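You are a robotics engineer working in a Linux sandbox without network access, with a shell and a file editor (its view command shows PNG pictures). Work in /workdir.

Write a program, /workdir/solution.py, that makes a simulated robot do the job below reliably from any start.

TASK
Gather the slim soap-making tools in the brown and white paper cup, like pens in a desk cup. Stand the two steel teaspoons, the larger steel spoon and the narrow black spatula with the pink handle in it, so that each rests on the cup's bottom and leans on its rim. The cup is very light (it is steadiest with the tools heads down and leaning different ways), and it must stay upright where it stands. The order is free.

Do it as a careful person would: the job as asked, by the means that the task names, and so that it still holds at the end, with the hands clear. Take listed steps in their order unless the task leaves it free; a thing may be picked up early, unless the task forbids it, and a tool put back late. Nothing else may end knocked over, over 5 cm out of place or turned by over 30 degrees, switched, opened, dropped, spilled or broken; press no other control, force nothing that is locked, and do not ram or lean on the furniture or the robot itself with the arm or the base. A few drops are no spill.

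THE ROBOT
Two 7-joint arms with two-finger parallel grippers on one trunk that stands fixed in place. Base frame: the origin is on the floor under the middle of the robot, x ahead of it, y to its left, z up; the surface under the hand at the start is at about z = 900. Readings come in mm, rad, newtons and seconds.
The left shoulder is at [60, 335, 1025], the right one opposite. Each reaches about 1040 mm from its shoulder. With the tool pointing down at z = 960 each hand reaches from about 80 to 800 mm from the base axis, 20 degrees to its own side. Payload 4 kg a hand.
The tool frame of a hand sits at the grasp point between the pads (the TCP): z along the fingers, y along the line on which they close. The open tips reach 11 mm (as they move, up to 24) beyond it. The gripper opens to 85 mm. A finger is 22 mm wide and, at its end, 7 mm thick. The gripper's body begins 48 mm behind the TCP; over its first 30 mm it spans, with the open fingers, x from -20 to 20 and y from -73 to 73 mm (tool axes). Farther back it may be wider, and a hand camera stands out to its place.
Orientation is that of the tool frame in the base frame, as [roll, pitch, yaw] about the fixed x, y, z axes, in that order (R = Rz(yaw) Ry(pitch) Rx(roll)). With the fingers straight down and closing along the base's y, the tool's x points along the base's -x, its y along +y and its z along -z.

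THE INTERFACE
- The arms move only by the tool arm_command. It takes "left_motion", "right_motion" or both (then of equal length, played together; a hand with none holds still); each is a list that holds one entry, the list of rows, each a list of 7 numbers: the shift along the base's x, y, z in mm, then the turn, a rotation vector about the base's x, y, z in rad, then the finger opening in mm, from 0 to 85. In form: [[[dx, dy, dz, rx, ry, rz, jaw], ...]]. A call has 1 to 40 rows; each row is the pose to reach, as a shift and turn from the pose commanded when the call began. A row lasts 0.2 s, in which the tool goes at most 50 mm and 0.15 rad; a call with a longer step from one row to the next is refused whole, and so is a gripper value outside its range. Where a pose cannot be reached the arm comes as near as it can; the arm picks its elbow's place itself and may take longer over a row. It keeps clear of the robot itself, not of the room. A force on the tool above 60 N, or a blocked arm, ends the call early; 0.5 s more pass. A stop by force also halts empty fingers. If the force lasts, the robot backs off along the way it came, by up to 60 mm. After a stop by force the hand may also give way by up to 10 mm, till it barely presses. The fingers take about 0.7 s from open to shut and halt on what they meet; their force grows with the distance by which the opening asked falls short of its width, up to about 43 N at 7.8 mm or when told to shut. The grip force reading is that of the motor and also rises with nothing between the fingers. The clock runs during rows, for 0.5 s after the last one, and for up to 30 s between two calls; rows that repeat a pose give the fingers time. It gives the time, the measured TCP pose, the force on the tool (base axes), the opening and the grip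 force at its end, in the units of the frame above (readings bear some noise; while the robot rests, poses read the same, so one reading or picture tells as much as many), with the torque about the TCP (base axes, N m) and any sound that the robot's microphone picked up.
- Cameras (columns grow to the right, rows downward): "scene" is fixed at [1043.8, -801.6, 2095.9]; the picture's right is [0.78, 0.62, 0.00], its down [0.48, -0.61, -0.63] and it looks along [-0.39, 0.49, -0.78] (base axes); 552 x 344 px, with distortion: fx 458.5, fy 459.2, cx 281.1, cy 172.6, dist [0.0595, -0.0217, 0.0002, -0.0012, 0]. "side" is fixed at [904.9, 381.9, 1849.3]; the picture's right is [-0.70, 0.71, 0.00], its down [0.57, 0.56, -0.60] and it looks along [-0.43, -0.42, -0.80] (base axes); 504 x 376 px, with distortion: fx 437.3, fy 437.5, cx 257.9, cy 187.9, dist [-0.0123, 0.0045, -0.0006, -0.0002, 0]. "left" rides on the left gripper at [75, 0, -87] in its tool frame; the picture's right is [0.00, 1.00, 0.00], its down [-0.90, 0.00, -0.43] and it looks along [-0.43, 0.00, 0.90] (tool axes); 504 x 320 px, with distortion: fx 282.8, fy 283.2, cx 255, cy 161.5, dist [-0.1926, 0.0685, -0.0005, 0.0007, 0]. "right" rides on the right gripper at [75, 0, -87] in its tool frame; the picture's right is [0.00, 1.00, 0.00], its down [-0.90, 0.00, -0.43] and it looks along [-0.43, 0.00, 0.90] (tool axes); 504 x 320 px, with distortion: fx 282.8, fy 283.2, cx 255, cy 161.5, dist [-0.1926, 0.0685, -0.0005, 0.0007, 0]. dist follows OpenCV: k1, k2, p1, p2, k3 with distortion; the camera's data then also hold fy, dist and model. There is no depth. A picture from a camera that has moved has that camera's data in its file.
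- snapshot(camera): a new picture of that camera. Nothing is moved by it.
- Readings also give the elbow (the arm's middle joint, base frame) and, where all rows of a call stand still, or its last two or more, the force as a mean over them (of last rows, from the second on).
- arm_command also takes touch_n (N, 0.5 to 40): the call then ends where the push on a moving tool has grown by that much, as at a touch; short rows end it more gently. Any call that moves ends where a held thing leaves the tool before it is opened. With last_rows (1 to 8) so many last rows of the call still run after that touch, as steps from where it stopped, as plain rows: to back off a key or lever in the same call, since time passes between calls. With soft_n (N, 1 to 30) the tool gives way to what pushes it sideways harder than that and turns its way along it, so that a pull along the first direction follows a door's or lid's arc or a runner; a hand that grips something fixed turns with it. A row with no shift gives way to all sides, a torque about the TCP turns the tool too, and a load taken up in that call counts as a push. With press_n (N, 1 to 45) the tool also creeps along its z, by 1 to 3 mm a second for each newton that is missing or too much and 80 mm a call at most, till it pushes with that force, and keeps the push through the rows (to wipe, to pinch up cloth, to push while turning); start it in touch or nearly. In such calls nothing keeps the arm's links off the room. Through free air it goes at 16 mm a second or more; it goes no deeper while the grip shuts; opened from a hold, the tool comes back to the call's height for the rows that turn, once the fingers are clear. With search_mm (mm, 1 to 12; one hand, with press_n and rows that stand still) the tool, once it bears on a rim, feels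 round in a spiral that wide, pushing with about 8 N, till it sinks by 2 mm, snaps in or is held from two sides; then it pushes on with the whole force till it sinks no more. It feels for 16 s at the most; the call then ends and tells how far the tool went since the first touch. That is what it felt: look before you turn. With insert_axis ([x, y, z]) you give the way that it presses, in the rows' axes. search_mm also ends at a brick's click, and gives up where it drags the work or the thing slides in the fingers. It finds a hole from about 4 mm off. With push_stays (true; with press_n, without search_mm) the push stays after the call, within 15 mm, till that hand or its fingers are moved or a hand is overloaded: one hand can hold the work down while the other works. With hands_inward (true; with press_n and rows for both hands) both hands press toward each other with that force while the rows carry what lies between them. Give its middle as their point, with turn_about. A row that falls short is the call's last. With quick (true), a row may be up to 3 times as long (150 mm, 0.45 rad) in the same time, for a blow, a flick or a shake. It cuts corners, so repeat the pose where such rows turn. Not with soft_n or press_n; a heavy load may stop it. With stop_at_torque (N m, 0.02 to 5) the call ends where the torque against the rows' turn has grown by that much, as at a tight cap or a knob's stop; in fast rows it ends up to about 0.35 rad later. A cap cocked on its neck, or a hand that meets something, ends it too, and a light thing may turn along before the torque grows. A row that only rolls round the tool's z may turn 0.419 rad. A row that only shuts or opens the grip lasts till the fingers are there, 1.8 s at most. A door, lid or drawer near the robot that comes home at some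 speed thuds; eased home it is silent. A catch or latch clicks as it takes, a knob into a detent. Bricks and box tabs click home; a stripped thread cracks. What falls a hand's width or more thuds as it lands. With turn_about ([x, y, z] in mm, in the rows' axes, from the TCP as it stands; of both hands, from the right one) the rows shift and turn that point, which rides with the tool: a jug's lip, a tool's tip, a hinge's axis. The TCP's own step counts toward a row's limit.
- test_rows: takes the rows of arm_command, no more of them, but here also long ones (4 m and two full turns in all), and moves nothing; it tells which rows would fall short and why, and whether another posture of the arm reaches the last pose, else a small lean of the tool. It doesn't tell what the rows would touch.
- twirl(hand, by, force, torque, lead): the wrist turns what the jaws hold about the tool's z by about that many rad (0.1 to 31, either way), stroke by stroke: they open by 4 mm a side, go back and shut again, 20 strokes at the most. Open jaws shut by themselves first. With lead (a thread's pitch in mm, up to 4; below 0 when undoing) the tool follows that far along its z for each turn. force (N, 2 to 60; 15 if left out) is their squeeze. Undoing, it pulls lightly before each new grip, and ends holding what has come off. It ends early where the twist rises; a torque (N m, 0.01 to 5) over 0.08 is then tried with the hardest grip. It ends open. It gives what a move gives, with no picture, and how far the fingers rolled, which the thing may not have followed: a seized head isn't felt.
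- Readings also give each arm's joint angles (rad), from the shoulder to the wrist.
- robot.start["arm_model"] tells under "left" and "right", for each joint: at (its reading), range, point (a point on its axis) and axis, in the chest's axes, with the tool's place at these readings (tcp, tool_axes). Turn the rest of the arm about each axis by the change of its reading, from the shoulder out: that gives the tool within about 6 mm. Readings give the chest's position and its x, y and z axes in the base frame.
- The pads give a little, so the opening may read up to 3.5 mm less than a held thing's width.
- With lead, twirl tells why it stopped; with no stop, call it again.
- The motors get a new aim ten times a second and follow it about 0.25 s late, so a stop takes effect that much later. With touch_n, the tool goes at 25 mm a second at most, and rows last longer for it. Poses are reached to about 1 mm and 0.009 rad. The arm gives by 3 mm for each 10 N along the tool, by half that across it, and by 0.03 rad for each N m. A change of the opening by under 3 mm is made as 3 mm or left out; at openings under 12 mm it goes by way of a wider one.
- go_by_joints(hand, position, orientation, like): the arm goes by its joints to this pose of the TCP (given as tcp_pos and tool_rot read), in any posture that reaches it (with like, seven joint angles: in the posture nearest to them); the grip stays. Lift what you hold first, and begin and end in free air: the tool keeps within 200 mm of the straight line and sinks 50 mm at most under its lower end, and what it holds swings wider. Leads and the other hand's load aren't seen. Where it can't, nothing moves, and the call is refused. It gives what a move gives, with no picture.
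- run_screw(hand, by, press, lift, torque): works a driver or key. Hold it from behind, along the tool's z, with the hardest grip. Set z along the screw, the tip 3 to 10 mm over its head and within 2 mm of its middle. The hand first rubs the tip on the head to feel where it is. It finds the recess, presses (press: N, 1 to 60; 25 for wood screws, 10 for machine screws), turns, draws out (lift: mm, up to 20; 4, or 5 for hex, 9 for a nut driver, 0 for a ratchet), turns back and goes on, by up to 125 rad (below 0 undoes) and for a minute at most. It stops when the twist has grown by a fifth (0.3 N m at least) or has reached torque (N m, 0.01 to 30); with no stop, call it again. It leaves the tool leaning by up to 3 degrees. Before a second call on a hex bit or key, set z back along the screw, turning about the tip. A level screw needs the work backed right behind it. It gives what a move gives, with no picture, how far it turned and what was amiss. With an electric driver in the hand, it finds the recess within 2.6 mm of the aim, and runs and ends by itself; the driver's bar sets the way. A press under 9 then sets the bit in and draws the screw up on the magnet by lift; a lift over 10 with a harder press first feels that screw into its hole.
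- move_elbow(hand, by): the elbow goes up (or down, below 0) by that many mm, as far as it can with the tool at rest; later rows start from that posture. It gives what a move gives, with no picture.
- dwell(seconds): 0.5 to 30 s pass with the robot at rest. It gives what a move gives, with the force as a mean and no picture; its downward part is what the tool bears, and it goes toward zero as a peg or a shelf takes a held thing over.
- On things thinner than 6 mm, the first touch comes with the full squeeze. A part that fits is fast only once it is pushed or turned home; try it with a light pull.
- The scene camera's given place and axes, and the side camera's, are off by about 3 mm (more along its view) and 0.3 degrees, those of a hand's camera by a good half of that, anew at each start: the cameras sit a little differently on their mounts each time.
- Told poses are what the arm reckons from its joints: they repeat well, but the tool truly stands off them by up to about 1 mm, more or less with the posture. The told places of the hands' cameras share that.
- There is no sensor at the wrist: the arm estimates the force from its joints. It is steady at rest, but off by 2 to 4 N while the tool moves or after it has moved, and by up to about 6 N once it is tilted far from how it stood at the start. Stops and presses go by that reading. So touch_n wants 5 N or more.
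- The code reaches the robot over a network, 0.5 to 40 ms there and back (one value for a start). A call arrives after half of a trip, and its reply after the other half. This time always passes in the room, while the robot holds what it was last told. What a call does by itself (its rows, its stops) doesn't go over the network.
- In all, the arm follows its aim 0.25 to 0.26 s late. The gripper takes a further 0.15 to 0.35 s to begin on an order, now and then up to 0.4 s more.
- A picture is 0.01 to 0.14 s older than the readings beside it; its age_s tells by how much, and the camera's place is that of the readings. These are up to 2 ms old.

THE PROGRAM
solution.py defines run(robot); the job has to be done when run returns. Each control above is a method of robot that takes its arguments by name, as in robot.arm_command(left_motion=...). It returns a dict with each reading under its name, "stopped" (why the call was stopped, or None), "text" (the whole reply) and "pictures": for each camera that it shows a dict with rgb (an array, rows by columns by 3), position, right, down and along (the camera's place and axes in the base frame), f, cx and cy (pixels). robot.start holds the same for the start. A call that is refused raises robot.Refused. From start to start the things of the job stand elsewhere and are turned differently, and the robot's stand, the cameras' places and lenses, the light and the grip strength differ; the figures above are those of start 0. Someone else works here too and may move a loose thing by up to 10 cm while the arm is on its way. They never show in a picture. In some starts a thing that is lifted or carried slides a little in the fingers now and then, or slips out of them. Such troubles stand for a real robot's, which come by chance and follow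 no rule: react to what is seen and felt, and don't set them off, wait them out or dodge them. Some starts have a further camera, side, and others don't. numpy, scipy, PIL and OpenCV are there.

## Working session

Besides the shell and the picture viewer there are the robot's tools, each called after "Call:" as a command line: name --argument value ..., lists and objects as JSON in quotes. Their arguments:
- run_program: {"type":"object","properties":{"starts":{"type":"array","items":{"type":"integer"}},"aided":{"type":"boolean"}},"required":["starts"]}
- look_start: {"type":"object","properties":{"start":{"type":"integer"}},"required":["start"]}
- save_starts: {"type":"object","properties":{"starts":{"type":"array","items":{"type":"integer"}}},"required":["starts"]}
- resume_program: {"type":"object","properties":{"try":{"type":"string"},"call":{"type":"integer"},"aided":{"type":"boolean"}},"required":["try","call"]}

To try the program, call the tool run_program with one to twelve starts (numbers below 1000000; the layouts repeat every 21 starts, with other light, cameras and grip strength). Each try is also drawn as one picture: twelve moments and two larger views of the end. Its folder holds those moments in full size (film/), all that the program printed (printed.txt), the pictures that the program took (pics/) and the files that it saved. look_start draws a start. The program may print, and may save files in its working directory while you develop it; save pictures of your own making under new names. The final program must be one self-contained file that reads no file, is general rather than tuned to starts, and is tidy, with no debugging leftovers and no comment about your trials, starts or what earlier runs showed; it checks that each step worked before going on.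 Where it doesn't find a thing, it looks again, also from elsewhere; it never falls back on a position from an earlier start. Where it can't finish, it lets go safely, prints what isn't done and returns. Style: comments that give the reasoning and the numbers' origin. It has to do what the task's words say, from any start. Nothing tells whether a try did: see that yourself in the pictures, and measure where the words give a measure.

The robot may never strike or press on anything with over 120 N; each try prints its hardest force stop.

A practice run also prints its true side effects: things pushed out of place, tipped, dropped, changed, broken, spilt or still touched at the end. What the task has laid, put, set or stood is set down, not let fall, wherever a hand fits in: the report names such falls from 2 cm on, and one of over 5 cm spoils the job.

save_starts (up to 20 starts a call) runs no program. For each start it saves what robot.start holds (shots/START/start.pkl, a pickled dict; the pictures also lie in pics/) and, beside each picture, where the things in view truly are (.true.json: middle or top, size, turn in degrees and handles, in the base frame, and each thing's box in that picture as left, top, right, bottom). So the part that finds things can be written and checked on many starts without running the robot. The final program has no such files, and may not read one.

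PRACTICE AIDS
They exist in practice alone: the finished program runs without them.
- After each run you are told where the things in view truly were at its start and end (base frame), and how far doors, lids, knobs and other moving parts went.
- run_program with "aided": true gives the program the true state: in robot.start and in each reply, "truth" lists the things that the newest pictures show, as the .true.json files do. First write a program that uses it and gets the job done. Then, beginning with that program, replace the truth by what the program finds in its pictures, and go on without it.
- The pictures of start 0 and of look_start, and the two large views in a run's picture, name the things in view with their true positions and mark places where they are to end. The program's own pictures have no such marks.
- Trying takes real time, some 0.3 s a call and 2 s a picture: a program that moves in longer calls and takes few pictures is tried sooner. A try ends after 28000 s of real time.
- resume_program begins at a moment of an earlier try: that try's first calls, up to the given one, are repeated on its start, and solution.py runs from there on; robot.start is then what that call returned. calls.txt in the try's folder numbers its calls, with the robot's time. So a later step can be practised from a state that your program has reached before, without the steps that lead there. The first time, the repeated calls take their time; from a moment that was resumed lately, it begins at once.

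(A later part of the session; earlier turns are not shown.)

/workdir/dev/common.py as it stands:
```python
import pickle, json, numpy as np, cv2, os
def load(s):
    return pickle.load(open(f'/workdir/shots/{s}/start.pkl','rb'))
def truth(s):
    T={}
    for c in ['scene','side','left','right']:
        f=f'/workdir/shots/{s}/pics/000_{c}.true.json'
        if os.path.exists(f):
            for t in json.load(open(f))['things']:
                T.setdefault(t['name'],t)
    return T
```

Call:
run_program --starts '[0]' --aided true

```text
start 0: the program ran to its end; ended at 27 s after 14 calls; force stops 0; side effects: none; picture: runs/003_start0/film.png
truly, at the start (base frame, mm): mica spoon middle [499.0, 267.0, 907.0], turned 177.0 degrees; teaspoon middle [585.0, 158.0, 907.0], turned 9.0 degrees; spoon middle [559.0, -403.0, 909.0], turned 58.0 degrees; silicone spatula middle [848.0, -112.0, 904.0], turned 54.0 degrees; used paper cup middle [483.0, 6.0, 956.0], turned 163.0 degrees
truly, at the end (base frame, mm): mica spoon middle [499.0, 267.0, 907.0], turned 177.0 degrees; teaspoon middle [585.0, 158.0, 907.0], turned 9.0 degrees; spoon middle [559.0, -403.0, 909.0], turned 58.0 degrees; silicone spatula middle [848.0, -112.0, 904.0], turned 54.0 degrees; used paper cup middle [483.0, 6.0, 956.0], turned 163.0 degrees
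], 'size': [140.0, 29.0, 14.0], 'yaw': 177.0, 'tilt': 0, 'foot_top_z': [900.0, 914.0], 'handles': [[518.0, 266.0, 907.0]]}, {'name': 'teaspoon', 'centre': [585.0, 158.0, 907.0], 'size': [140.0, 29.0, 14.0], 'yaw': 9.0, 'tilt': 0, 'foot_top_z': [900.0, 914.0], 'handles': [[566.0, 155.0, 907.0]]}, {'name': 'spoon', 'centre': [559.0, -403.0, 909.0], 'size': [189.0, 39.0, 18.0], 'yaw': 58.0, 'tilt': 0, 'foot_top_z': [900.0, 918.0], 'handles': [[545.0, -425.0, 908.0]]}, {'name': 'silicone spatula', 'centre': [848.0, -112.0, 904.0], 'size': [235.0, 34.0, 8.0], 'yaw': 54.0, 'tilt': 0, 'foot_top_z': [900.0, 908.0]}, {'name': 'used paper cup', 'centre': [483.0, 6.0, 956.0], 'size': [90.0, 88.0, 112.0], 'yaw': 163.0, 'tilt': 0, 'foot_top_z': [900.0, 1012.0]}], 'pictures': {}}
every row is in reach
left hand would fall short: row 2 (row 2: joint 6, 7 at its end (1 is at the shoulder); short by 8.0 mm and 0.559 rad; another posture of the arm reaches the last pose)
0.535322904586792 ['stopped', 'text', 'taken', 'truth', 'pictures'] taken
refused it found no way there; nothing moved
8.47427225112915 time: 15.0
left_tcp_pos: [419.4, 188.4, 1177.1]
left_tool_rot: [-3.14, 0.002, 1.567]
left_force: [0.8, 0.6, 1.4]
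left_moment: [0.02, 0.08, -0.03]
left_opening: 85.1
left_gripper_force: 0.0
left_joint angles: [0.607, 0.18, 0.307, 1.244, -0.056, 1.726, -1.881]
left_elbow: [125.9, 291.1, 1438.1]
right_tcp_pos: [435.3, -148.5, 1135.5]
right_tool_rot: [-3.141, 0.0, -3.141]
right_force: [0.5, -0.6, -0.8]
right_moment: [0.02, 0.06, 0.12]
right_opening: 85.1
right_gripper_force: 0.0
right_joint angles: [0.038, 0.298, -0.595, 1.271, 0.166, 1.621, 2.538]
right_elbow: [180.1, -332.0, 1427.9]
chest position: [-0.0, -0.1, 1024.8]
chest axes: [[1.0, 0.0, 0.0], [0.0, 1.0, 0.0], [0.0, 0.0, 1.0]]
5.498657464981079 time: 27.2
left_tcp_pos: [419.7, 188.5, 1176.6]
left_tool_rot: [-3.14, 0.003, -1.566]
left_force: [-1.2, 1.5, 1.8]
left_moment: [-0.23, -0.24, -0.1]
left_opening: 10.3
left_gripper_force: 0.0
left_joint angles: [0.147, 0.195, -0.3, 1.23, 0.061, 1.724, 1.134]
left_elbow: [140.0, 324.1, 1437.8]
right_tcp_pos: [435.3, -148.5, 1135.4]
right_tool_rot: [-3.141, 0.0, -3.141]
right_force: [0.6, -0.2, -0.4]
right_moment: [-0.03, 0.02, 0.1]
right_opening: 85.1
right_gripper_force: 0.0
right_joint angles: [0.038, 0.298, -0.595, 1.271, 0.166, 1.621, 2.538]
right_elbow: [180.1, -332.0, 1427.9]
chest position: [-0.0, -0.1, 1024.8]
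chest axes: [[1.0, 0.0, 0.0], [0.0, 1.0, 0.0], [0.0, 0.0, 1.0]]
```

```bash
cd /workdir; ls -R runs | head -50; cat runs/003_start0/calls.txt; grep -v '^\[' runs/003_start0/printed.txt | cut -c1-400 | head -40; head -1 runs/003_start0/printed.txt
```

```text
runs:
003_start0

runs/003_start0:
calls.txt
film
film.png
pics
printed.txt
solution.py

runs/003_start0/film:
00_0s.png
01_0s.png
02_15s.png
03_15s.png
04_15s.png
05_15s.png
06_27s.png
07_27s.png
08_27s.png
09_27s.png
10_27s.png
11_27s.png

runs/003_start0/pics:
000_left.json
000_left.png
000_right.json
000_right.png
000_scene.json
000_scene.png
000_side.json
000_side.png
005_left.json
005_left.png
007_right.json
007_right.png
010_right.json
010_right.png
012_right.json
012_right.png
013_left.json
013_left.png
016_right.json
016_right.png
1 1.0 s arm_command
2 1.0 s test_rows
3 1.0 s test_rows
4 1.1 s test_rows
5 1.1 s snapshot
6 1.2 s snapshot
7 15.0 s go_by_joints
8 15.0 s snapshot
9 17.8 s arm_command
10 17.8 s snapshot
11 17.8 s snapshot
12 27.2 s go_by_joints
13 27.3 s snapshot
0.6632750034332275 ['stopped', 'text', 'time', 'left_tcp_pos', 'left_tool_rot', 'left_force', 'left_moment', 'left_opening', 'left_gripper_force', 'left_joint angles', 'left_elbow', 'right_tcp_pos', 'right_tool_rot', 'right_force', 'right_moment', 'right_opening', 'right_gripper_force', 'right_joint angles', 'right_elbow', "left joints allow a turn about the tool's z of", 'chest position', 'chest 
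time: 1.0
left_tcp_pos: [419.3, 189.5, 1176.7]
left_tool_rot: [-3.142, 0.002, 3.142]
left_force: [-0.6, 0.5, 0.0]
left_moment: [0.09, -0.12, -0.17]
left_opening: 85.1
left_gripper_force: 0.3
left_joint angles: [-0.038, 0.218, -0.55, 1.227, 0.115, 1.726, 2.658]
left_elbow: [147.2, 339.9, 1436.1]
right_tcp_pos: [435.3, -148.5, 1135.4]
right_tool_rot: [-3.141, 0.0, -3.141]
right_force: [0.1, 0.0, -0.1]
right_moment: [0.0, 0.02, 0.0]
right_opening: 85.1
right_gripper_force: 0.1
right_joint angles: [0.038, 0.298, -0.595, 1.271, 0.166, 1.621, 2.538]
right_elbow: [180.1, -332.0, 1427.9]
left joints allow a turn about the tool's z of: [1.047, -5.934]
chest position: [-0.0, -0.1, 1024.8]
chest axes: [[1.0, 0.0, 0.0], [0.0, 1.0, 0.0], [0.0, 0.0, 1.0]]
{'stopped': None, 'text': 'left hand would fall short: row 2, 3 (row 2: joint 6 at its end (1 is at the shoulder); short by 157.0 mm and 0.0 rad; no clear posture reaches the last pose from here)', 'left hand would fall short': 'row 2, 3 (row 2: joint 6 at its end (1 is at the shoulder); short by 157.0 mm and 0.0 rad; no clear posture reaches the last pose from here)', 'truth': [{'name': 'mica spo
every row is in reach
left hand would fall short: row 2 (row 2: joint 6, 7 at its end (1 is at the shoulder); short by 8.0 mm and 0.559 rad; another posture of the arm reaches the last pose)
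0.535322904586792 ['stopped', 'text', 'taken', 'truth', 'pictures'] taken
refused it found no way there; nothing moved
8.47427225112915 time: 15.0
left_tcp_pos: [419.4, 188.4, 1177.1]
left_tool_rot: [-3.14, 0.002, 1.567]
left_force: [0.8, 0.6, 1.4]
left_moment: [0.02, 0.08, -0.03]
left_opening: 85.1
left_gripper_force: 0.0
left_joint angles: [0.607, 0.18, 0.307, 1.244, -0.056, 1.726, -1.881]
left_elbow: [125.9, 291.1, 1438.1]
right_tcp_pos: [435.3, -148.5, 1135.5]
right_tool_rot: [-3.141, 0.0, -3.141]
right_force: [0.5, -0.6, -0.8]
right_moment: [0.02, 0.06, 0.12]
right_opening: 85.1
['Refused', 'start']
```

View /workdir/runs/003_start0/film.png

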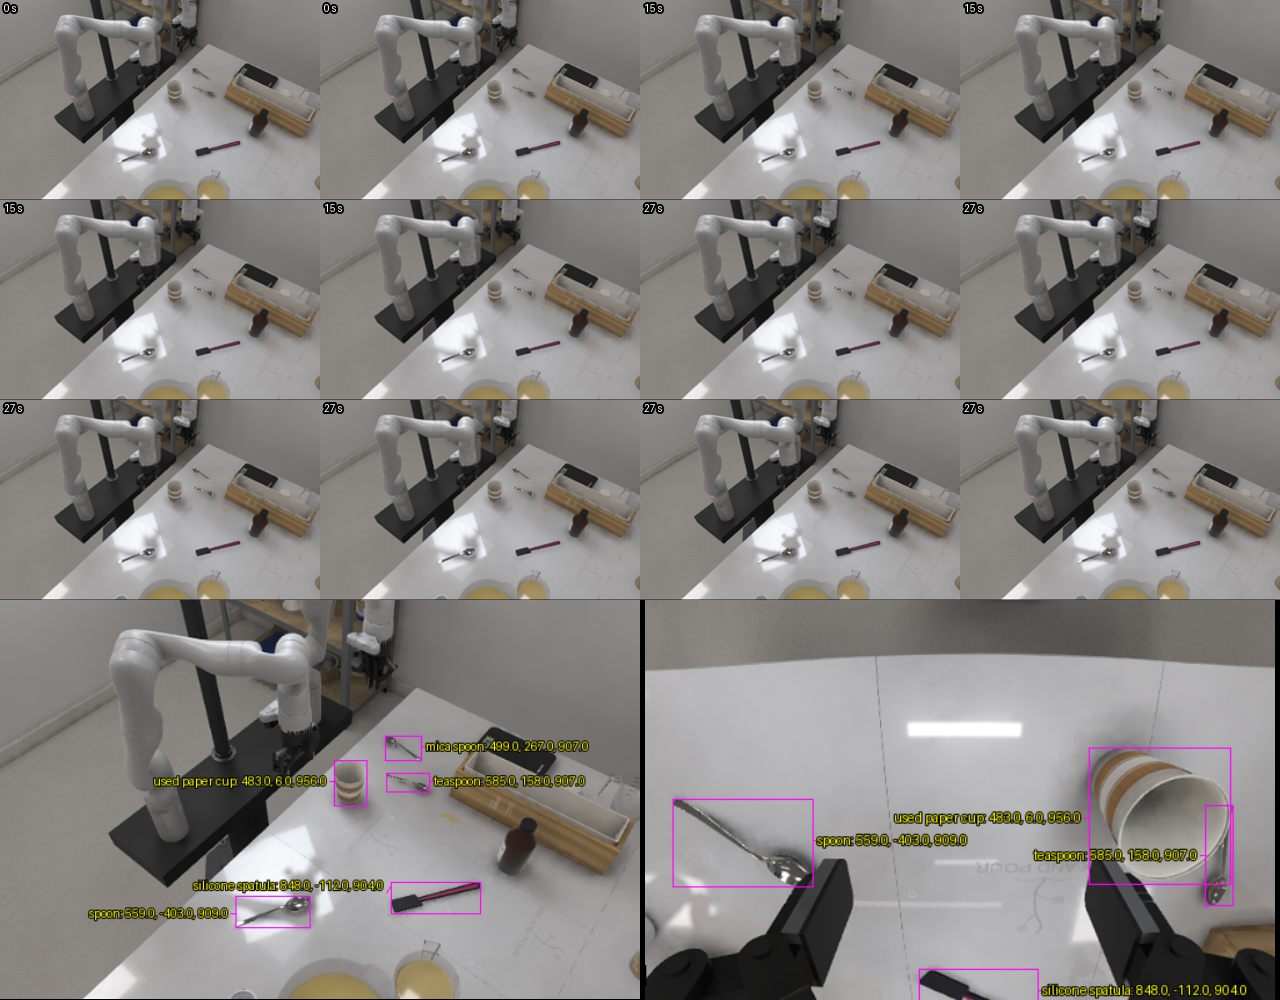

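```bash
cd /workdir/dev; cat > kin0.py <<'E'
import numpy as np
from scipy.spatial.transform import Rotation as Rot
def R_of(r): return Rot.from_euler('xyz', r).as_matrix()
def skew(a): return np.array([[0,-a[2],a[1]],[a[2],0,-a[0]],[-a[1],a[0],0]])
class Chain:
    def __init__(s,start,side):
        m=start['arm_model'][side]
        A=np.array(start['chest axes']).T; c=np.array(start['chest position'])
        s.at=np.array(m['at']); s.lo,s.hi=np.array(m['range']).T
        s.point=np.array(m['point'])@A.T+c
        s.axis=np.array(m['axis'])@A.T; s.axis/=np.linalg.norm(s.axis,axis=1)[:,None]
        s.tcp=A@m['tcp']+c; s.R0=Rot.from_matrix(A@np.array(m['tool_axes']).T).as_matrix()
        s.K=np.array([skew(a) for a in s.axis]); s.K2=s.K@s.K
    def fk(s,q):
        q=np.atleast_2d(q); n=len(q); d=q-s.at
        R=np.tile(np.eye(3),(n,1,1)); t=np.zeros((n,3)); P=np.empty((n,7,3)); A=np.empty((n,7,3))
        for j in range(7):
            P[:,j]=R@s.point[j]+t; A[:,j]=R@s.axis[j]
            R=R@(np.eye(3)+np.sin(d[:,j])[:,None,None]*s.K[j]+(1-np.cos(d[:,j]))[:,None,None]*s.K2[j])
            t=P[:,j]-R@s.point[j]
        return R@s.tcp+t,R@s.R0,P,A
    def ik(s,p,R,q,rest=None,iters=60):
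        p=np.atleast_2d(p); R=np.reshape(R,(-1,3,3)); n=max(len(p),len(np.atleast_2d(q)))
        q=np.broadcast_to(q,(n,7)).copy()
        for i in range(iters):
            pp,RR,P,A=s.fk(q)
            e=np.hstack([(p-pp)/300,Rot.from_matrix(R@RR.transpose(0,2,1)).as_rotvec()])
            J=np.concatenate([np.cross(A,pp[:,None]-P)/300,A],2).transpose(0,2,1)
            Ji=J.transpose(0,2,1)@np.linalg.inv(J@J.transpose(0,2,1)+0.003*np.eye(6))
            dq=(Ji@e[...,None])[...,0]
            if i<iters-8:
                u=(q-(s.lo+s.hi)/2)/((s.hi-s.lo)/2)
                g=-0.3*u**9
                dq+=g-(Ji@(J@g[...,None]))[...,0]
            dq*=np.minimum(1,0.4/np.abs(dq).max(1,keepdims=True).clip(1e-9))
            q=np.clip(q+dq,s.lo+.05,s.hi-.05)
        return q,np.linalg.norm(e,axis=1)*300
E
python3 -c "
from common import *; from kin0 import *
np.set_printoptions(precision=3,suppress=True)
S=load(0); c=Chain(S,'left')
for q in [[0.607, 0.18, 0.307, 1.244, -0.056, 1.726, -1.881],[0.147, 0.195, -0.3, 1.23, 0.061, 1.724, 1.134],[0]*7]:
    p,R,P,A=c.fk(np.array(q)); print(p,Rot.from_matrix(R).as_euler('xyz'),P[0,3])
print(P,A)
c=Chain(S,'right');p,R,P,A=c.fk(np.zeros(7));print(p,R,P,A)
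for s in range(0,40,3):
    S=load(s); print(s,S['left_joint angles'],S['right_joint angles'], Chain(S,'left').fk(np.zeros(7))[0], S['pictures']['left']['f'],S['pictures']['left']['dist'],S['pictures']['left']['rgb'].shape,S['pictures']['scene']['rgb'].shape)
"

```

```text
[[ 419.93   188.078 1177.092]] [[-3.141  0.001  1.567]] [ 126.728  290.489 1438.426]
[[ 419.438  188.001 1177.094]] [[-3.14   0.002 -1.567]] [ 139.733  323.783 1437.955]
[[  59.861  328.504 2069.346]] [[-0.    -0.     3.141]] [  60.078  335.255 1445.572]
[[[  60.066  329.888  896.4  ]
  [  60.05   335.296 1024.8  ]
  [  60.047  341.605 1235.228]
  [  60.078  335.255 1445.572]
  [  60.007  328.858 1653.926]
  [  60.025  328.689 1759.846]
  [  59.94   328.508 1927.346]]] [[[ 0.  0. -1.]
  [ 0.  1.  0.]
  [-0. -0.  1.]
  [ 0.  1. -0.]
  [-0. -0.  1.]
  [ 0.  1.  0.]
  [ 0. -0.  1.]]]
[[  60.007 -328.743 2069.446]] [[[-1. -0. -0.]
  [ 0. -1.  0.]
  [-0.  0.  1.]]] [[[  59.934 -330.112  896.4  ]
  [  59.927 -335.516 1024.8  ]
  [  59.961 -341.879 1235.212]
  [  59.968 -335.502 1445.562]
  [  59.944 -329.092 1654.016]
  [  59.99  -328.886 1759.946]
  [  59.999 -328.73  1927.346]]] [[[ 0.  0.  1.]
  [ 0.  1.  0.]
  [-0.  0. -1.]
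  [ 0.  1. -0.]
  [ 0. -0. -1.]
  [ 0.  1. -0.]
  [ 0. -0. -1.]]]
0 [-0.052, 0.209, -0.548, 1.361, 0.11, 1.599, 2.658] [0.038, 0.298, -0.595, 1.271, 0.166, 1.621, 2.538] [[  59.861  328.504 2069.346]] 282.8 [-0.193  0.069 -0.001  0.001  0.   ] (320, 504, 3) (344, 552, 3)
3 [0.166, 0.344, -0.517, 1.204, 0.166, 1.635, 2.494] [-0.374, 0.253, -0.96, 1.36, 0.208, 1.635, 2.588] [[  60.111  328.758 2069.452]] 282.8 [-0.193  0.069 -0.001  0.001  0.   ] (320, 504, 3) (344, 552, 3)
6 [2.351, -0.405, 1.525, 1.375, 0.412, 1.77, 2.396] [0.141, 0.347, -0.532, 1.323, 0.175, 1.517, 2.484] [[  60.087  328.592 2069.376]] 282.8 [-0.193  0.069 -0.001  0.001  0.   ] (320, 504, 3) (344, 552, 3)
9 [0.522, 0.014, 0.023, 1.271, -0.002, 1.859, 2.644] [-0.009, 0.311, -0.648, 1.391, 0.187, 1.501, 2.512] [[  60.128  328.694 2069.418]] 282.8 [-0.193  0.069 -0.001  0.001  0.   ] (320, 504, 3) (344, 552, 3)
12 [0.63, 0.14, 0.003, 1.309, 0.0, 1.695, 2.515] [-0.389, 0.264, -0.993, 1.344, 0.218, 1.649, 2.569] [[  59.897  328.631 2069.44 ]] 282.8 [-0.193  0.069 -0.001  0.001  0.   ] (320, 504, 3) (344, 552, 3)
15 [-0.232, 0.417, 0.56, 1.101, -0.218, 1.679, -2.412] [0.586, -0.007, 0.093, 1.337, 0.0, 1.812, 2.649] [[  60.05   328.618 2069.406]] 282.8 [-0.193  0.069 -0.001  0.001  0.   ] (320, 504, 3) (344, 552, 3)
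18 [0.035, 0.08, 0.597, 1.459, -0.045, 1.616, -2.583] [1.847, -0.52, 0.993, 1.51, 0.461, 1.901, 2.381] [[  59.841  328.529 2069.547]] 282.8 [-0.193  0.069 -0.001  0.001  0.   ] (320, 504, 3) (344, 552, 3)
21 [0.026, 0.274, -0.572, 1.26, 0.148, 1.648, 2.571] [-0.59, 0.339, -1.258, 1.532, 0.323, 1.504, 2.471] [[  59.965  328.696 2069.316]] 282.8 [-0.193  0.069 -0.001  0.001  0.   ] (320, 504, 3) (344, 552, 3)
24 [0.075, 0.297, -0.545, 1.304, 0.154, 1.583, 2.543] [-0.716, 0.333, -1.405, 1.422, 0.332, 1.656, 2.492] [[  60.067  328.792 2069.527]] 282.8 [-0.193  0.069 -0.001  0.001  0.   ] (320, 504, 3) (344, 552, 3)
27 [-0.562, 0.155, -0.981, 1.379, 0.129, 1.676, 2.742] [0.208, 0.34, -0.442, 1.318, 0.143, 1.515, 2.506] [[  60.003  328.853 2069.47 ]] 282.8 [-0.193  0.069 -0.001  0.001  0.   ] (320, 504, 3) (344, 552, 3)
30 [-0.501, 0.087, 0.391, 1.342, -0.035, 1.716, -2.258] [-0.068, 0.255, -0.644, 1.326, 0.155, 1.607, 2.588] [[  59.971  328.587 2069.492]] 282.8 [-0.193  0.069 -0.001  0.001  0.   ] (320, 504, 3) (344, 552, 3)
33 [0.539, 0.162, -0.127, 1.264, 0.021, 1.717, 2.48] [-0.588, 0.279, -1.199, 1.426, 0.258, 1.609, 2.553] [[  59.991  328.623 2069.197]] 282.8 [-0.193  0.069 -0.001  0.001  0.   ] (320, 504, 3) (344, 552, 3)
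36 [0.45, 0.646, -0.194, 0.67, 0.12, 1.833, 2.567] [2.1, -0.632, 1.342, 1.52, 0.625, 1.747, 2.456] [[  60.081  328.497 2069.342]] 282.8 [-0.193  0.069 -0.001  0.001  0.   ] (320, 504, 3) (344, 552, 3)
39 [-0.056, 0.079, 0.496, 1.45, -0.038, 1.623, -2.592] [1.375, -0.093, 0.819, 1.377, 0.07, 1.829, 2.599] [[  60.216  328.646 2069.315]] 282.8 [-0.193  0.069 -0.001  0.001  0.   ] (320, 504, 3) (344, 552, 3)
```

```bash
cd /workdir/dev; cat > exp_base.py <<'E'
import time, pickle
CAMR=np.array([[0,1,0],[-.902,0,-.431],[-.431,0,.902]])
def look(pos, target, up=(0,0,1)):
    pos=np.array(pos,float)
    al=np.array(target,float)-pos; al/=np.linalg.norm(al)
    ri=np.cross(al,up); ri/=np.linalg.norm(ri); dn=np.cross(al,ri)
    R=Rot.from_matrix(np.array([ri,dn,al]).T@CAMR).as_matrix()
    return pos-R@[75,0,-87],R
class X:
    def __init__(s,robot):
        s.r=robot; s.st=robot.start; s.ch={h:Chain(robot.start,h) for h in('left','right')}; s.jaw={'left':85,'right':85}; s.shots=[]
        s.cmd={h:s.pose(h) for h in s.ch}
    def pose(s,h): return np.array(s.st[h+'_tcp_pos']),R_of(s.st[h+'_tool_rot'])
    def q(s,h): return np.array(s.st[h+'_joint angles'])
    def rows(s,h,poses,jaw=None,**kw):
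        if jaw is not None: s.jaw[h]=jaw
        for i in range(0,len(poses),40):
            p0,R0=s.cmd[h]
            rows=[[*map(float,p-p0),*map(float,Rot.from_matrix(R@R0.T).as_rotvec()),s.jaw[h]] for p,R in poses[i:i+40]]
            s.st=s.r.arm_command(**{h+'_motion':[rows]},**kw); s.cmd[h]=poses[i:i+40][-1]
            if s.st['stopped']: print('stopped',s.st['stopped']); s.cmd[h]=s.pose(h); break
        p,R=s.pose(h); e=np.linalg.norm(p-poses[-1][0]); a=Rot.from_matrix(R@poses[-1][1].T).magnitude()
        print(h,'err %.1f %.3f'%(e,a),np.round(s.q(h),2),'t',s.st['time'],'F',s.st[h+'_force'],'open',s.st[h+'_opening'],s.st[h+'_gripper_force'])
        if e>5 or a>.05: s.cmd[h]=s.pose(h); print([l for l in s.st['text'].split('\n') if 'short' in l])
    def line(s,h,p,R=None,step=40,astep=.13,jaw=None,**kw):
        p0,R0=s.cmd[h]; R=R0 if R is None else R; p=np.array(p,float)
        rv=Rot.from_matrix(R@R0.T).as_rotvec(); n=int(max(np.linalg.norm(p-p0)/step,np.linalg.norm(rv)/astep))+1
        s.rows(h,[(p0+(p-p0)*k/n,Rot.from_rotvec(rv*k/n).as_matrix()@R0) for k in range(1,n+1)],jaw,**kw)
    def joint(s,h,p,R,zmin=1080):
        c=s.ch[h]; q0=s.q(h)
        seeds=np.tile(q0,(5,1)); seeds[1:,6]=[-2.4,-.8,.8,2.4]
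        q,e=c.ik(p,R,seeds); cost=np.abs(q-q0).sum(1)+e; q1=q[np.argmin(cost)]
        print('ik',np.round(q1,2),e[np.argmin(cost)].round(1))
        t=np.linspace(0,1,200); P,RR,_,_=c.fk(q0+t[:,None]*(q1-q0))
        P+= (s.cmd[h][0]-P[0])*(1-t[:,None])+(p-P[-1])*t[:,None]
        P[:,2]=np.maximum(P[:,2],min(P[0,2],P[-1,2]))
        d=np.maximum(np.linalg.norm(np.diff(P,axis=0),axis=1)/40,Rot.from_matrix(RR[1:]@RR[:-1].transpose(0,2,1)).magnitude()/.12)
        cum=np.r_[0,np.cumsum(d)]; n=int(cum[-1])+1; idx=np.searchsorted(cum,np.linspace(0,cum[-1],n+1)[1:-1])
        s.rows(h,[(P[i],RR[i]) for i in idx]+[(np.array(p,float),R)])
    def snap(s,c,tag=''):
        r=s.r.snapshot(camera=c); s.shots.append(dict(tag=tag,cam=c,pic=r['pictures'][c],truth=r.get('truth'),st={k:v for k,v in s.st.items() if k not in('pictures','text','truth','arm_model')})); pickle.dump(s.shots,open('shots.pkl','wb')); return r
E
cat > exp1.py <<'E'
def run(robot):
    x=X(robot)
    x.line('left',[520,120,1130])
    x.joint('right',*look([480,-230,1300],[520,120,1210]))
    x.snap('right','hand side')
    x.joint('left',np.array([520,120,1130.]),R_of([np.pi,0,np.pi/2]))
    x.snap('right','hand front')
    x.rows('left',[x.cmd['left']]*3,jaw=10)
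    x.snap('right','hand front shut'); x.snap('left','own shut')
    x.joint('left',np.array([450,450,1200.]),R_of([np.pi,0,np.pi/2]))
    # spoon at 559,-403 yaw 58
    c=np.array([559,-403,905.]); u=np.array([np.cos(np.radians(58)),np.sin(np.radians(58)),0]); v=np.array([-u[1],u[0],0])
    x.joint('right',*look(c+[0,0,260],c,up=v)); x.snap('right','spoon top')
    x.line('right',*look(c+[0,0,170],c,up=v)); x.snap('right','spoon top')
    x.line('right',*look(c+v*120+[0,0,180],c,up=(0,0,1))); x.snap('right','spoon obl')
    x.line('right',*look(c+v*150+[0,0,160],c+[0,0,90]-v*50,up=(0,0,1))); x.snap('right','spoon obl')
E
cat kin0.py exp_base.py exp1.py > ../solution.py
```

```text
(no output)
```

Call:
run_program --starts '[0]' --aided true

```text
start 0: the program crashed; ended at 20 s after 10 calls; force stops 0; side effects: none; picture: runs/004_start0/film.png
truly, at the start (base frame, mm): mica spoon middle [499.0, 267.0, 907.0], turned 177.0 degrees; teaspoon middle [585.0, 158.0, 907.0], turned 9.0 degrees; spoon middle [559.0, -403.0, 909.0], turned 58.0 degrees; silicone spatula middle [848.0, -112.0, 904.0], turned 54.0 degrees; used paper cup middle [483.0, 6.0, 956.0], turned 163.0 degrees
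truly, at the end (base frame, mm): mica spoon middle [499.0, 267.0, 907.0], turned 177.0 degrees; teaspoon middle [585.0, 158.0, 907.0], turned 9.0 degrees; spoon middle [559.0, -403.0, 909.0], turned 58.0 degrees; silicone spatula middle [848.0, -112.0, 904.0], turned 54.0 degrees; used paper cup middle [483.0, 6.0, 956.0], turned 163.0 degrees; digital scale tare button middle [694.0, 380.0, 919.0], slid to -0.0 (shut 0.0, open 2.0); digital scale middle [780.0, 435.0, 909.0], turned -90.0 degrees
truly, parts that move: digital scale tare button slides from 0 (shut) to 2 (open) mm: -0 at the start, -0 to -0 on the way, -0 at the end
left err 0.4 0.000 [ 0.17  0.53 -0.53  0.95  0.26  1.72  2.54] t 1.5 F [-1.9, 1.1, 0.3] open 85.1 0.3
ik [-0.62  0.51 -0.51  1.88 -1.5   1.57  2.32] 0.0
right err 0.6 0.007 [-0.65  0.52 -0.56  1.87 -1.49  1.55  2.31] t 6.1 F [1.0, 1.7, 0.9] open 85.1 0.0
ik [ 0.27  0.5  -0.3   0.95  0.15  1.71 -2.09] 0.0
left err 0.6 0.003 [ 0.63  0.49  0.41  0.97 -0.19  1.71 -1.87] t 14.7 F [0.9, 0.0, 1.1] open 85.1 0.0
left err 0.7 0.001 [ 0.63  0.48  0.41  0.97 -0.19  1.71 -1.87] t 17.1 F [0.9, 0.1, 1.0] open 10.3 0.1
ik [-0.02  0.25  0.42  1.09 -0.1   1.82 -1.17] 0.0
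left err 0.8 0.001 [ 0.05  0.26  0.52  1.09 -0.13  1.83 -1.15] t 20.3 F [0.8, -1.3, 1.7] open 10.3 0.0
ik [-0.27  1.07 -0.35  0.09  0.13  1.99  2.69] 171.1
Traceback (most recent call last):
  File "solution.py", line 91, in run
    x.joint('right',*look(c+[0,0,260],c,up=v)); x.snap('right','spoon top')
    ~~~~~~~^^^^^^^^^^^^^^^^^^^^^^^^^^^^^^^^^^^
  File "solution.py", line 76, in joint
    s.rows(h,[(P[i],RR[i]) for i in idx]+[(np.array(p,float),R)])
    ~~~~~~^^^^^^^^^^^^^^^^^^^^^^^^^^^^^^^^^^^^^^^^^^^^^^^^^^^^^^^
  File "solution.py", line 57, in rows
    s.st=s.r.arm_command(**{h+'_motion':[rows]},**kw); s.cmd[h]=poses[i:i+40][-1]
         ~~~~~~~~~~~~~~~^^^^^^^^^^^^^^^^^^^^^^^^^^^^^
Refused: row 17 steps farther than a row can; nothing moved
```

```bash
cd /workdir/dev; cat > mont.py <<'E'
import sys,pickle,numpy as np,cv2
def mont(ims,out,cols=2,scale=1.6,labels=None):
    ims=[cv2.resize(i,None,fx=scale,fy=scale,interpolation=cv2.INTER_CUBIC) for i in ims]
    H=max(i.shape[0] for i in ims);W=max(i.shape[1] for i in ims)
    rows=(len(ims)+cols-1)//cols; M=np.zeros((rows*H,cols*W,3),np.uint8)
    for k,i in enumerate(ims):
        if i.ndim==2: i=np.dstack([i]*3)
        i=np.ascontiguousarray(i)
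        cv2.putText(i,str(labels[k] if labels else k),(4,18),0,.6,(255,0,0),2)
        M[k//cols*H:k//cols*H+i.shape[0],k%cols*W:k%cols*W+i.shape[1]]=i
    cv2.imwrite(out,M[:,:,::-1])
if __name__=='__main__':
    S=pickle.load(open(f'/workdir/runs/{sys.argv[1]}/shots.pkl','rb'))
    idx=eval(sys.argv[2]) if len(sys.argv)>2 else range(len(S))
    mont([S[i]['pic']['rgb'] for i in idx],'/workdir/dev/m.png',int(sys.argv[3]) if len(sys.argv)>3 else 2,float(sys.argv[4]) if len(sys.argv)>4 else 1.6,[f"{i} {S[i]['tag']}" for i in idx])
E
python3 mont.py 004_start0
```

```text
(no output)
```

View /workdir/dev/m.png

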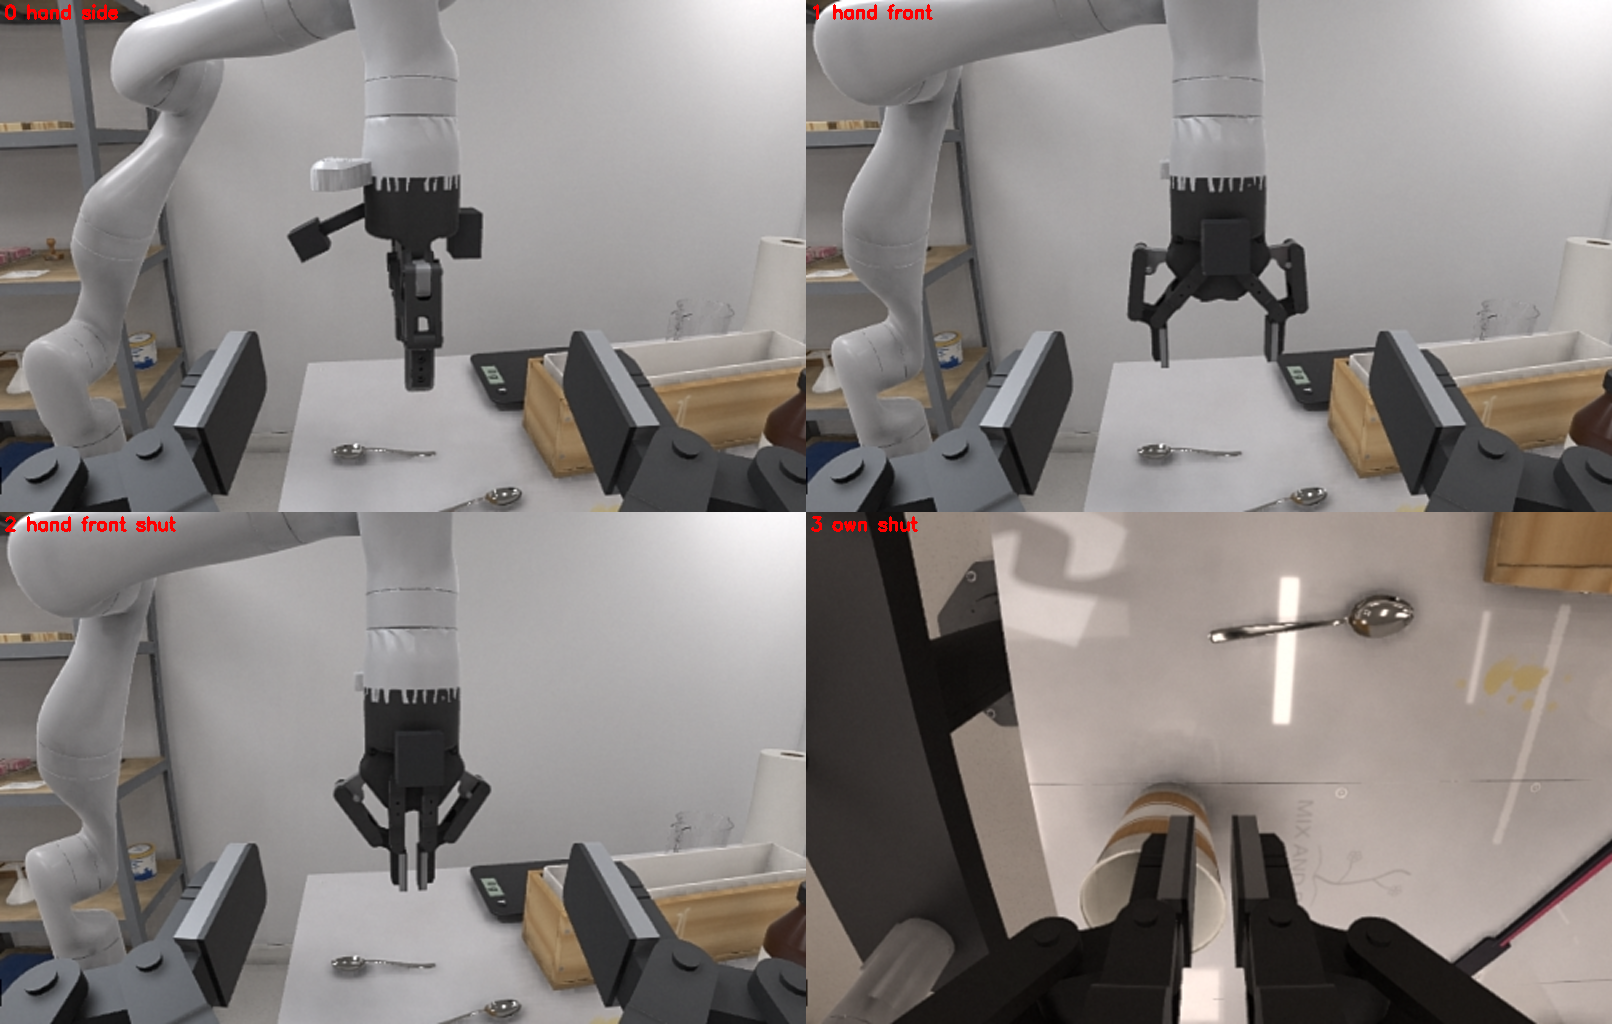

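```bash
cd /workdir/dev; cat > exp1.py <<'E'
def tilted(zdir_az,tilt,camlow):
    # z points to azimuth zdir_az, tilted from straight down; camera on the low side or not
    a=np.radians(zdir_az); t=np.radians(tilt); u=np.array([np.cos(a),np.sin(a),0])
    z=u*np.sin(t)-np.array([0,0,np.cos(t)]); x=u*np.cos(t)+np.array([0,0,np.sin(t)])
    if camlow: x=-x
    return np.array([x,np.cross(z,x),z]).T
def run(robot):
    x=X(robot)
    c=np.array([499,267,907.])
    x.line('left',c+[0,0,170]); x.snap('left','tea top')
    x.line('left',c+[-10,0,90],tilted(0,-20,True)); x.snap('left','tea top')
    x.line('left',c+[0,0,200],tilted(0,0,True))
    x.joint('left',c+[0,0,200],tilted(-93,0,True))
    x.line('left',c+[0,0,100],tilted(-93,-20,True)); x.snap('left','tea top')
    x.line('left',c+[0,0,100],tilted(-93,45,True)); x.snap('left','tea obl')
    x.line('left',c+[0,10,40],tilted(-93,50,True)); x.snap('left','tea side')
    x.line('left',c+[0,0,200],tilted(-93,30,True)); x.snap('left','cup')
    x.line('left',np.array([483,150,1080.]),tilted(-93,45,True)); x.snap('left','cup')
    x.line('left',np.array([483,20,1120.]),tilted(-93,-20,True)); x.snap('left','cup top')
    x.line('left',np.array([450,400,1200.]),tilted(-93,0,True))
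    c=np.array([559,-403,909.])
    x.joint('right',c+[0,0,200],tilted(-32,0,True))
    x.line('right',c+[0,0,130],tilted(-32,-20,True)); x.snap('right','spoon top')
    x.line('right',c+[0,0,130],tilted(-32,45,True)); x.snap('right','spoon obl')
    x.line('right',c+[-20,12,40],tilted(-32,50,True)); x.snap('right','spoon side')
    x.line('right',c+[0,0,200],tilted(-32,20,True))
    c=np.array([848,-112,904.])
    x.joint('right',c+[-60,40,150],tilted(0,35,True)); x.snap('right','spat')
    x.joint('right',c+[-60,0,100],tilted(54,35,False)); x.snap('right','spat')
    x.line('right',c+[-30,0,100],tilted(54,35,False)); x.snap('right','spat')
E
cat kin0.py exp_base.py exp1.py > ../solution.py
```

```text
(no output)
```

Call:
run_program --starts '[0]' --aided true

```text
start 0: the program ran to its end; ended at 43 s after 33 calls; force stops 0; side effects: none; picture: runs/005_start0/film.png
truly, at the start (base frame, mm): mica spoon middle [499.0, 267.0, 907.0], turned 177.0 degrees; teaspoon middle [585.0, 158.0, 907.0], turned 9.0 degrees; spoon middle [559.0, -403.0, 909.0], turned 58.0 degrees; silicone spatula middle [848.0, -112.0, 904.0], turned 54.0 degrees; used paper cup middle [483.0, 6.0, 956.0], turned 163.0 degrees
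truly, at the end (base frame, mm): mica spoon middle [499.0, 267.0, 907.0], turned 177.0 degrees; used cup top [483.0, 6.0, 905.0], turned 163.0 degrees; teaspoon middle [585.0, 158.0, 907.0], turned 9.0 degrees; spoon middle [559.0, -403.0, 909.0], turned 58.0 degrees; silicone spatula middle [848.0, -112.0, 904.0], turned 54.0 degrees; used paper cup middle [483.0, 6.0, 956.0], turned 163.0 degrees; fragrance bottle middle [948.0, 88.0, 987.0], turned -90.0 degrees; fragrance bottle cap middle [948.0, 88.0, 1069.0], turned -90.0 degrees; large measuring jug middle [951.0, -360.0, 967.0], turned -67.0 degrees; loaf mould liner middle [925.0, 255.0, 968.0], turned -89.0 degrees; wooden mould box middle [925.0, 255.0, 956.0], turned -89.0 degrees; petal jar lid middle [1223.0, -228.0, 967.0], turned -90.0 degrees; digital scale middle [780.0, 435.0, 909.0], turned -90.0 degrees; batter bowl middle [851.0, -543.0, 965.0], turned 80.0 degrees
truly, parts that move: digital scale tare button slides from 0 (shut) to 2 (open) mm: -0 at the start, -0 to -0 on the way, -0 at the end
left err 0.6 0.003 [-0.19  0.36 -0.48  1.36  0.16  1.46  2.85] t 1.4 F [-1.4, 1.2, 0.4] open 85.1 0.3
left err 0.5 0.004 [-0.13  0.64 -0.46  1.24  0.17  1.65  2.84] t 2.6 F [0.0, 0.6, 1.2] open 85.1 0.0
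left err 1.0 0.002 [-0.19  0.35 -0.5   1.28  0.17  1.55  2.85] t 3.8 F [0.0, 1.8, 0.5] open 85.1 0.0
ik [-0.21  0.36 -0.53  1.27  0.18  1.56 -1.82] 0.0
left err 0.5 0.002 [ 0.35  0.31  0.31  1.3  -0.09  1.55 -1.57] t 12.2 F [-0.4, 2.8, 0.7] open 85.1 0.0
left err 0.3 0.007 [ 0.61  0.42  0.36  1.53  0.2   1.3  -1.85] t 13.3 F [0.8, 0.7, 0.1] open 85.1 0.0
left err 1.3 0.003 [-0.22  0.52  0.18  1.61 -0.79  1.48 -0.86] t 15.7 F [-1.1, 1.5, -1.6] open 85.1 0.0
left err 0.8 0.007 [-0.29  0.66  0.15  1.66 -0.85  1.44 -0.68] t 16.7 F [-0.9, 2.4, -2.5] open 85.1 0.0
left err 0.4 0.004 [-0.06  0.35  0.22  1.37 -0.57  1.61 -1.22] t 18.3 F [-0.9, 1.7, -0.1] open 85.1 0.1
left err 0.8 0.005 [ 0.    0.35  0.12  1.61 -0.82  1.42 -1.17] t 19.6 F [-0.7, 0.8, -0.8] open 85.1 0.1
left err 8.4 0.073 [ 0.82  0.66  0.21  0.72  0.11  1.92 -2.14] t 22.1 F [1.2, 0.9, -0.3] open 85.1 0.1
['left hand out of reach, approached as far as the arm can: row 9 (row 9: the arm would meet the other arm; short by 8.0 mm and 0.07 rad)']
left err 0.8 0.009 [ 0.09  0.22  0.38  1.13 -0.09  1.81 -1.25] t 24.6 F [0.6, 2.7, 0.5] open 85.1 0.1
ik [-0.53  0.58 -0.8   1.02  0.4   1.69  2.45] 0.0
right err 0.5 0.003 [-0.35  0.5  -0.38  1.03  0.18  1.64  2.61] t 26.8 F [0.3, 0.8, 0.1] open 85.1 0.1
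right err 0.5 0.005 [-0.36  0.78 -0.38  0.81  0.1   1.89  2.64] t 28.0 F [1.3, 0.4, -0.2] open 85.1 0.1
right err 0.6 0.002 [ 0.1   0.15 -0.04  2.05  1.06  0.55  1.62] t 30.6 F [1.4, -1.9, 0.3] open 85.1 0.0
right err 0.2 0.006 [ 0.18  0.33 -0.07  2.31  1.84  0.62  0.67] t 32.2 F [1.5, -2.3, 1.6] open 85.1 0.1
right err 0.9 0.004 [-0.38  0.26 -0.45  1.44  0.34  1.18  2.46] t 35.2 F [-0.6, -1.8, -0.2] open 85.1 0.1
ik [ 0.18  0.87 -0.75  0.83  0.97  1.13  2.34] 0.0
right err 0.5 0.005 [ 0.27  0.82 -0.46  0.84  0.72  1.05  2.42] t 37.9 F [0.4, -1.3, -0.6] open 85.1 0.0
ik [-0.07  0.91 -0.54  0.84  0.01  0.99  0.76] 0.0
right err 0.6 0.007 [-0.04  0.89 -0.44  0.86 -0.09  0.99  0.8 ] t 42.6 F [1.9, 0.4, 1.2] open 85.1 0.1
right err 1.1 0.003 [-0.    0.98 -0.42  0.64 -0.08  1.1   0.8 ] t 43.4 F [0.1, 0.5, 0.1] open 85.1 0.1
```

```bash
cd /workdir/dev; python3 mont.py 005_start0 "range(14)" 3 1.15
```

```text
(no output)
```

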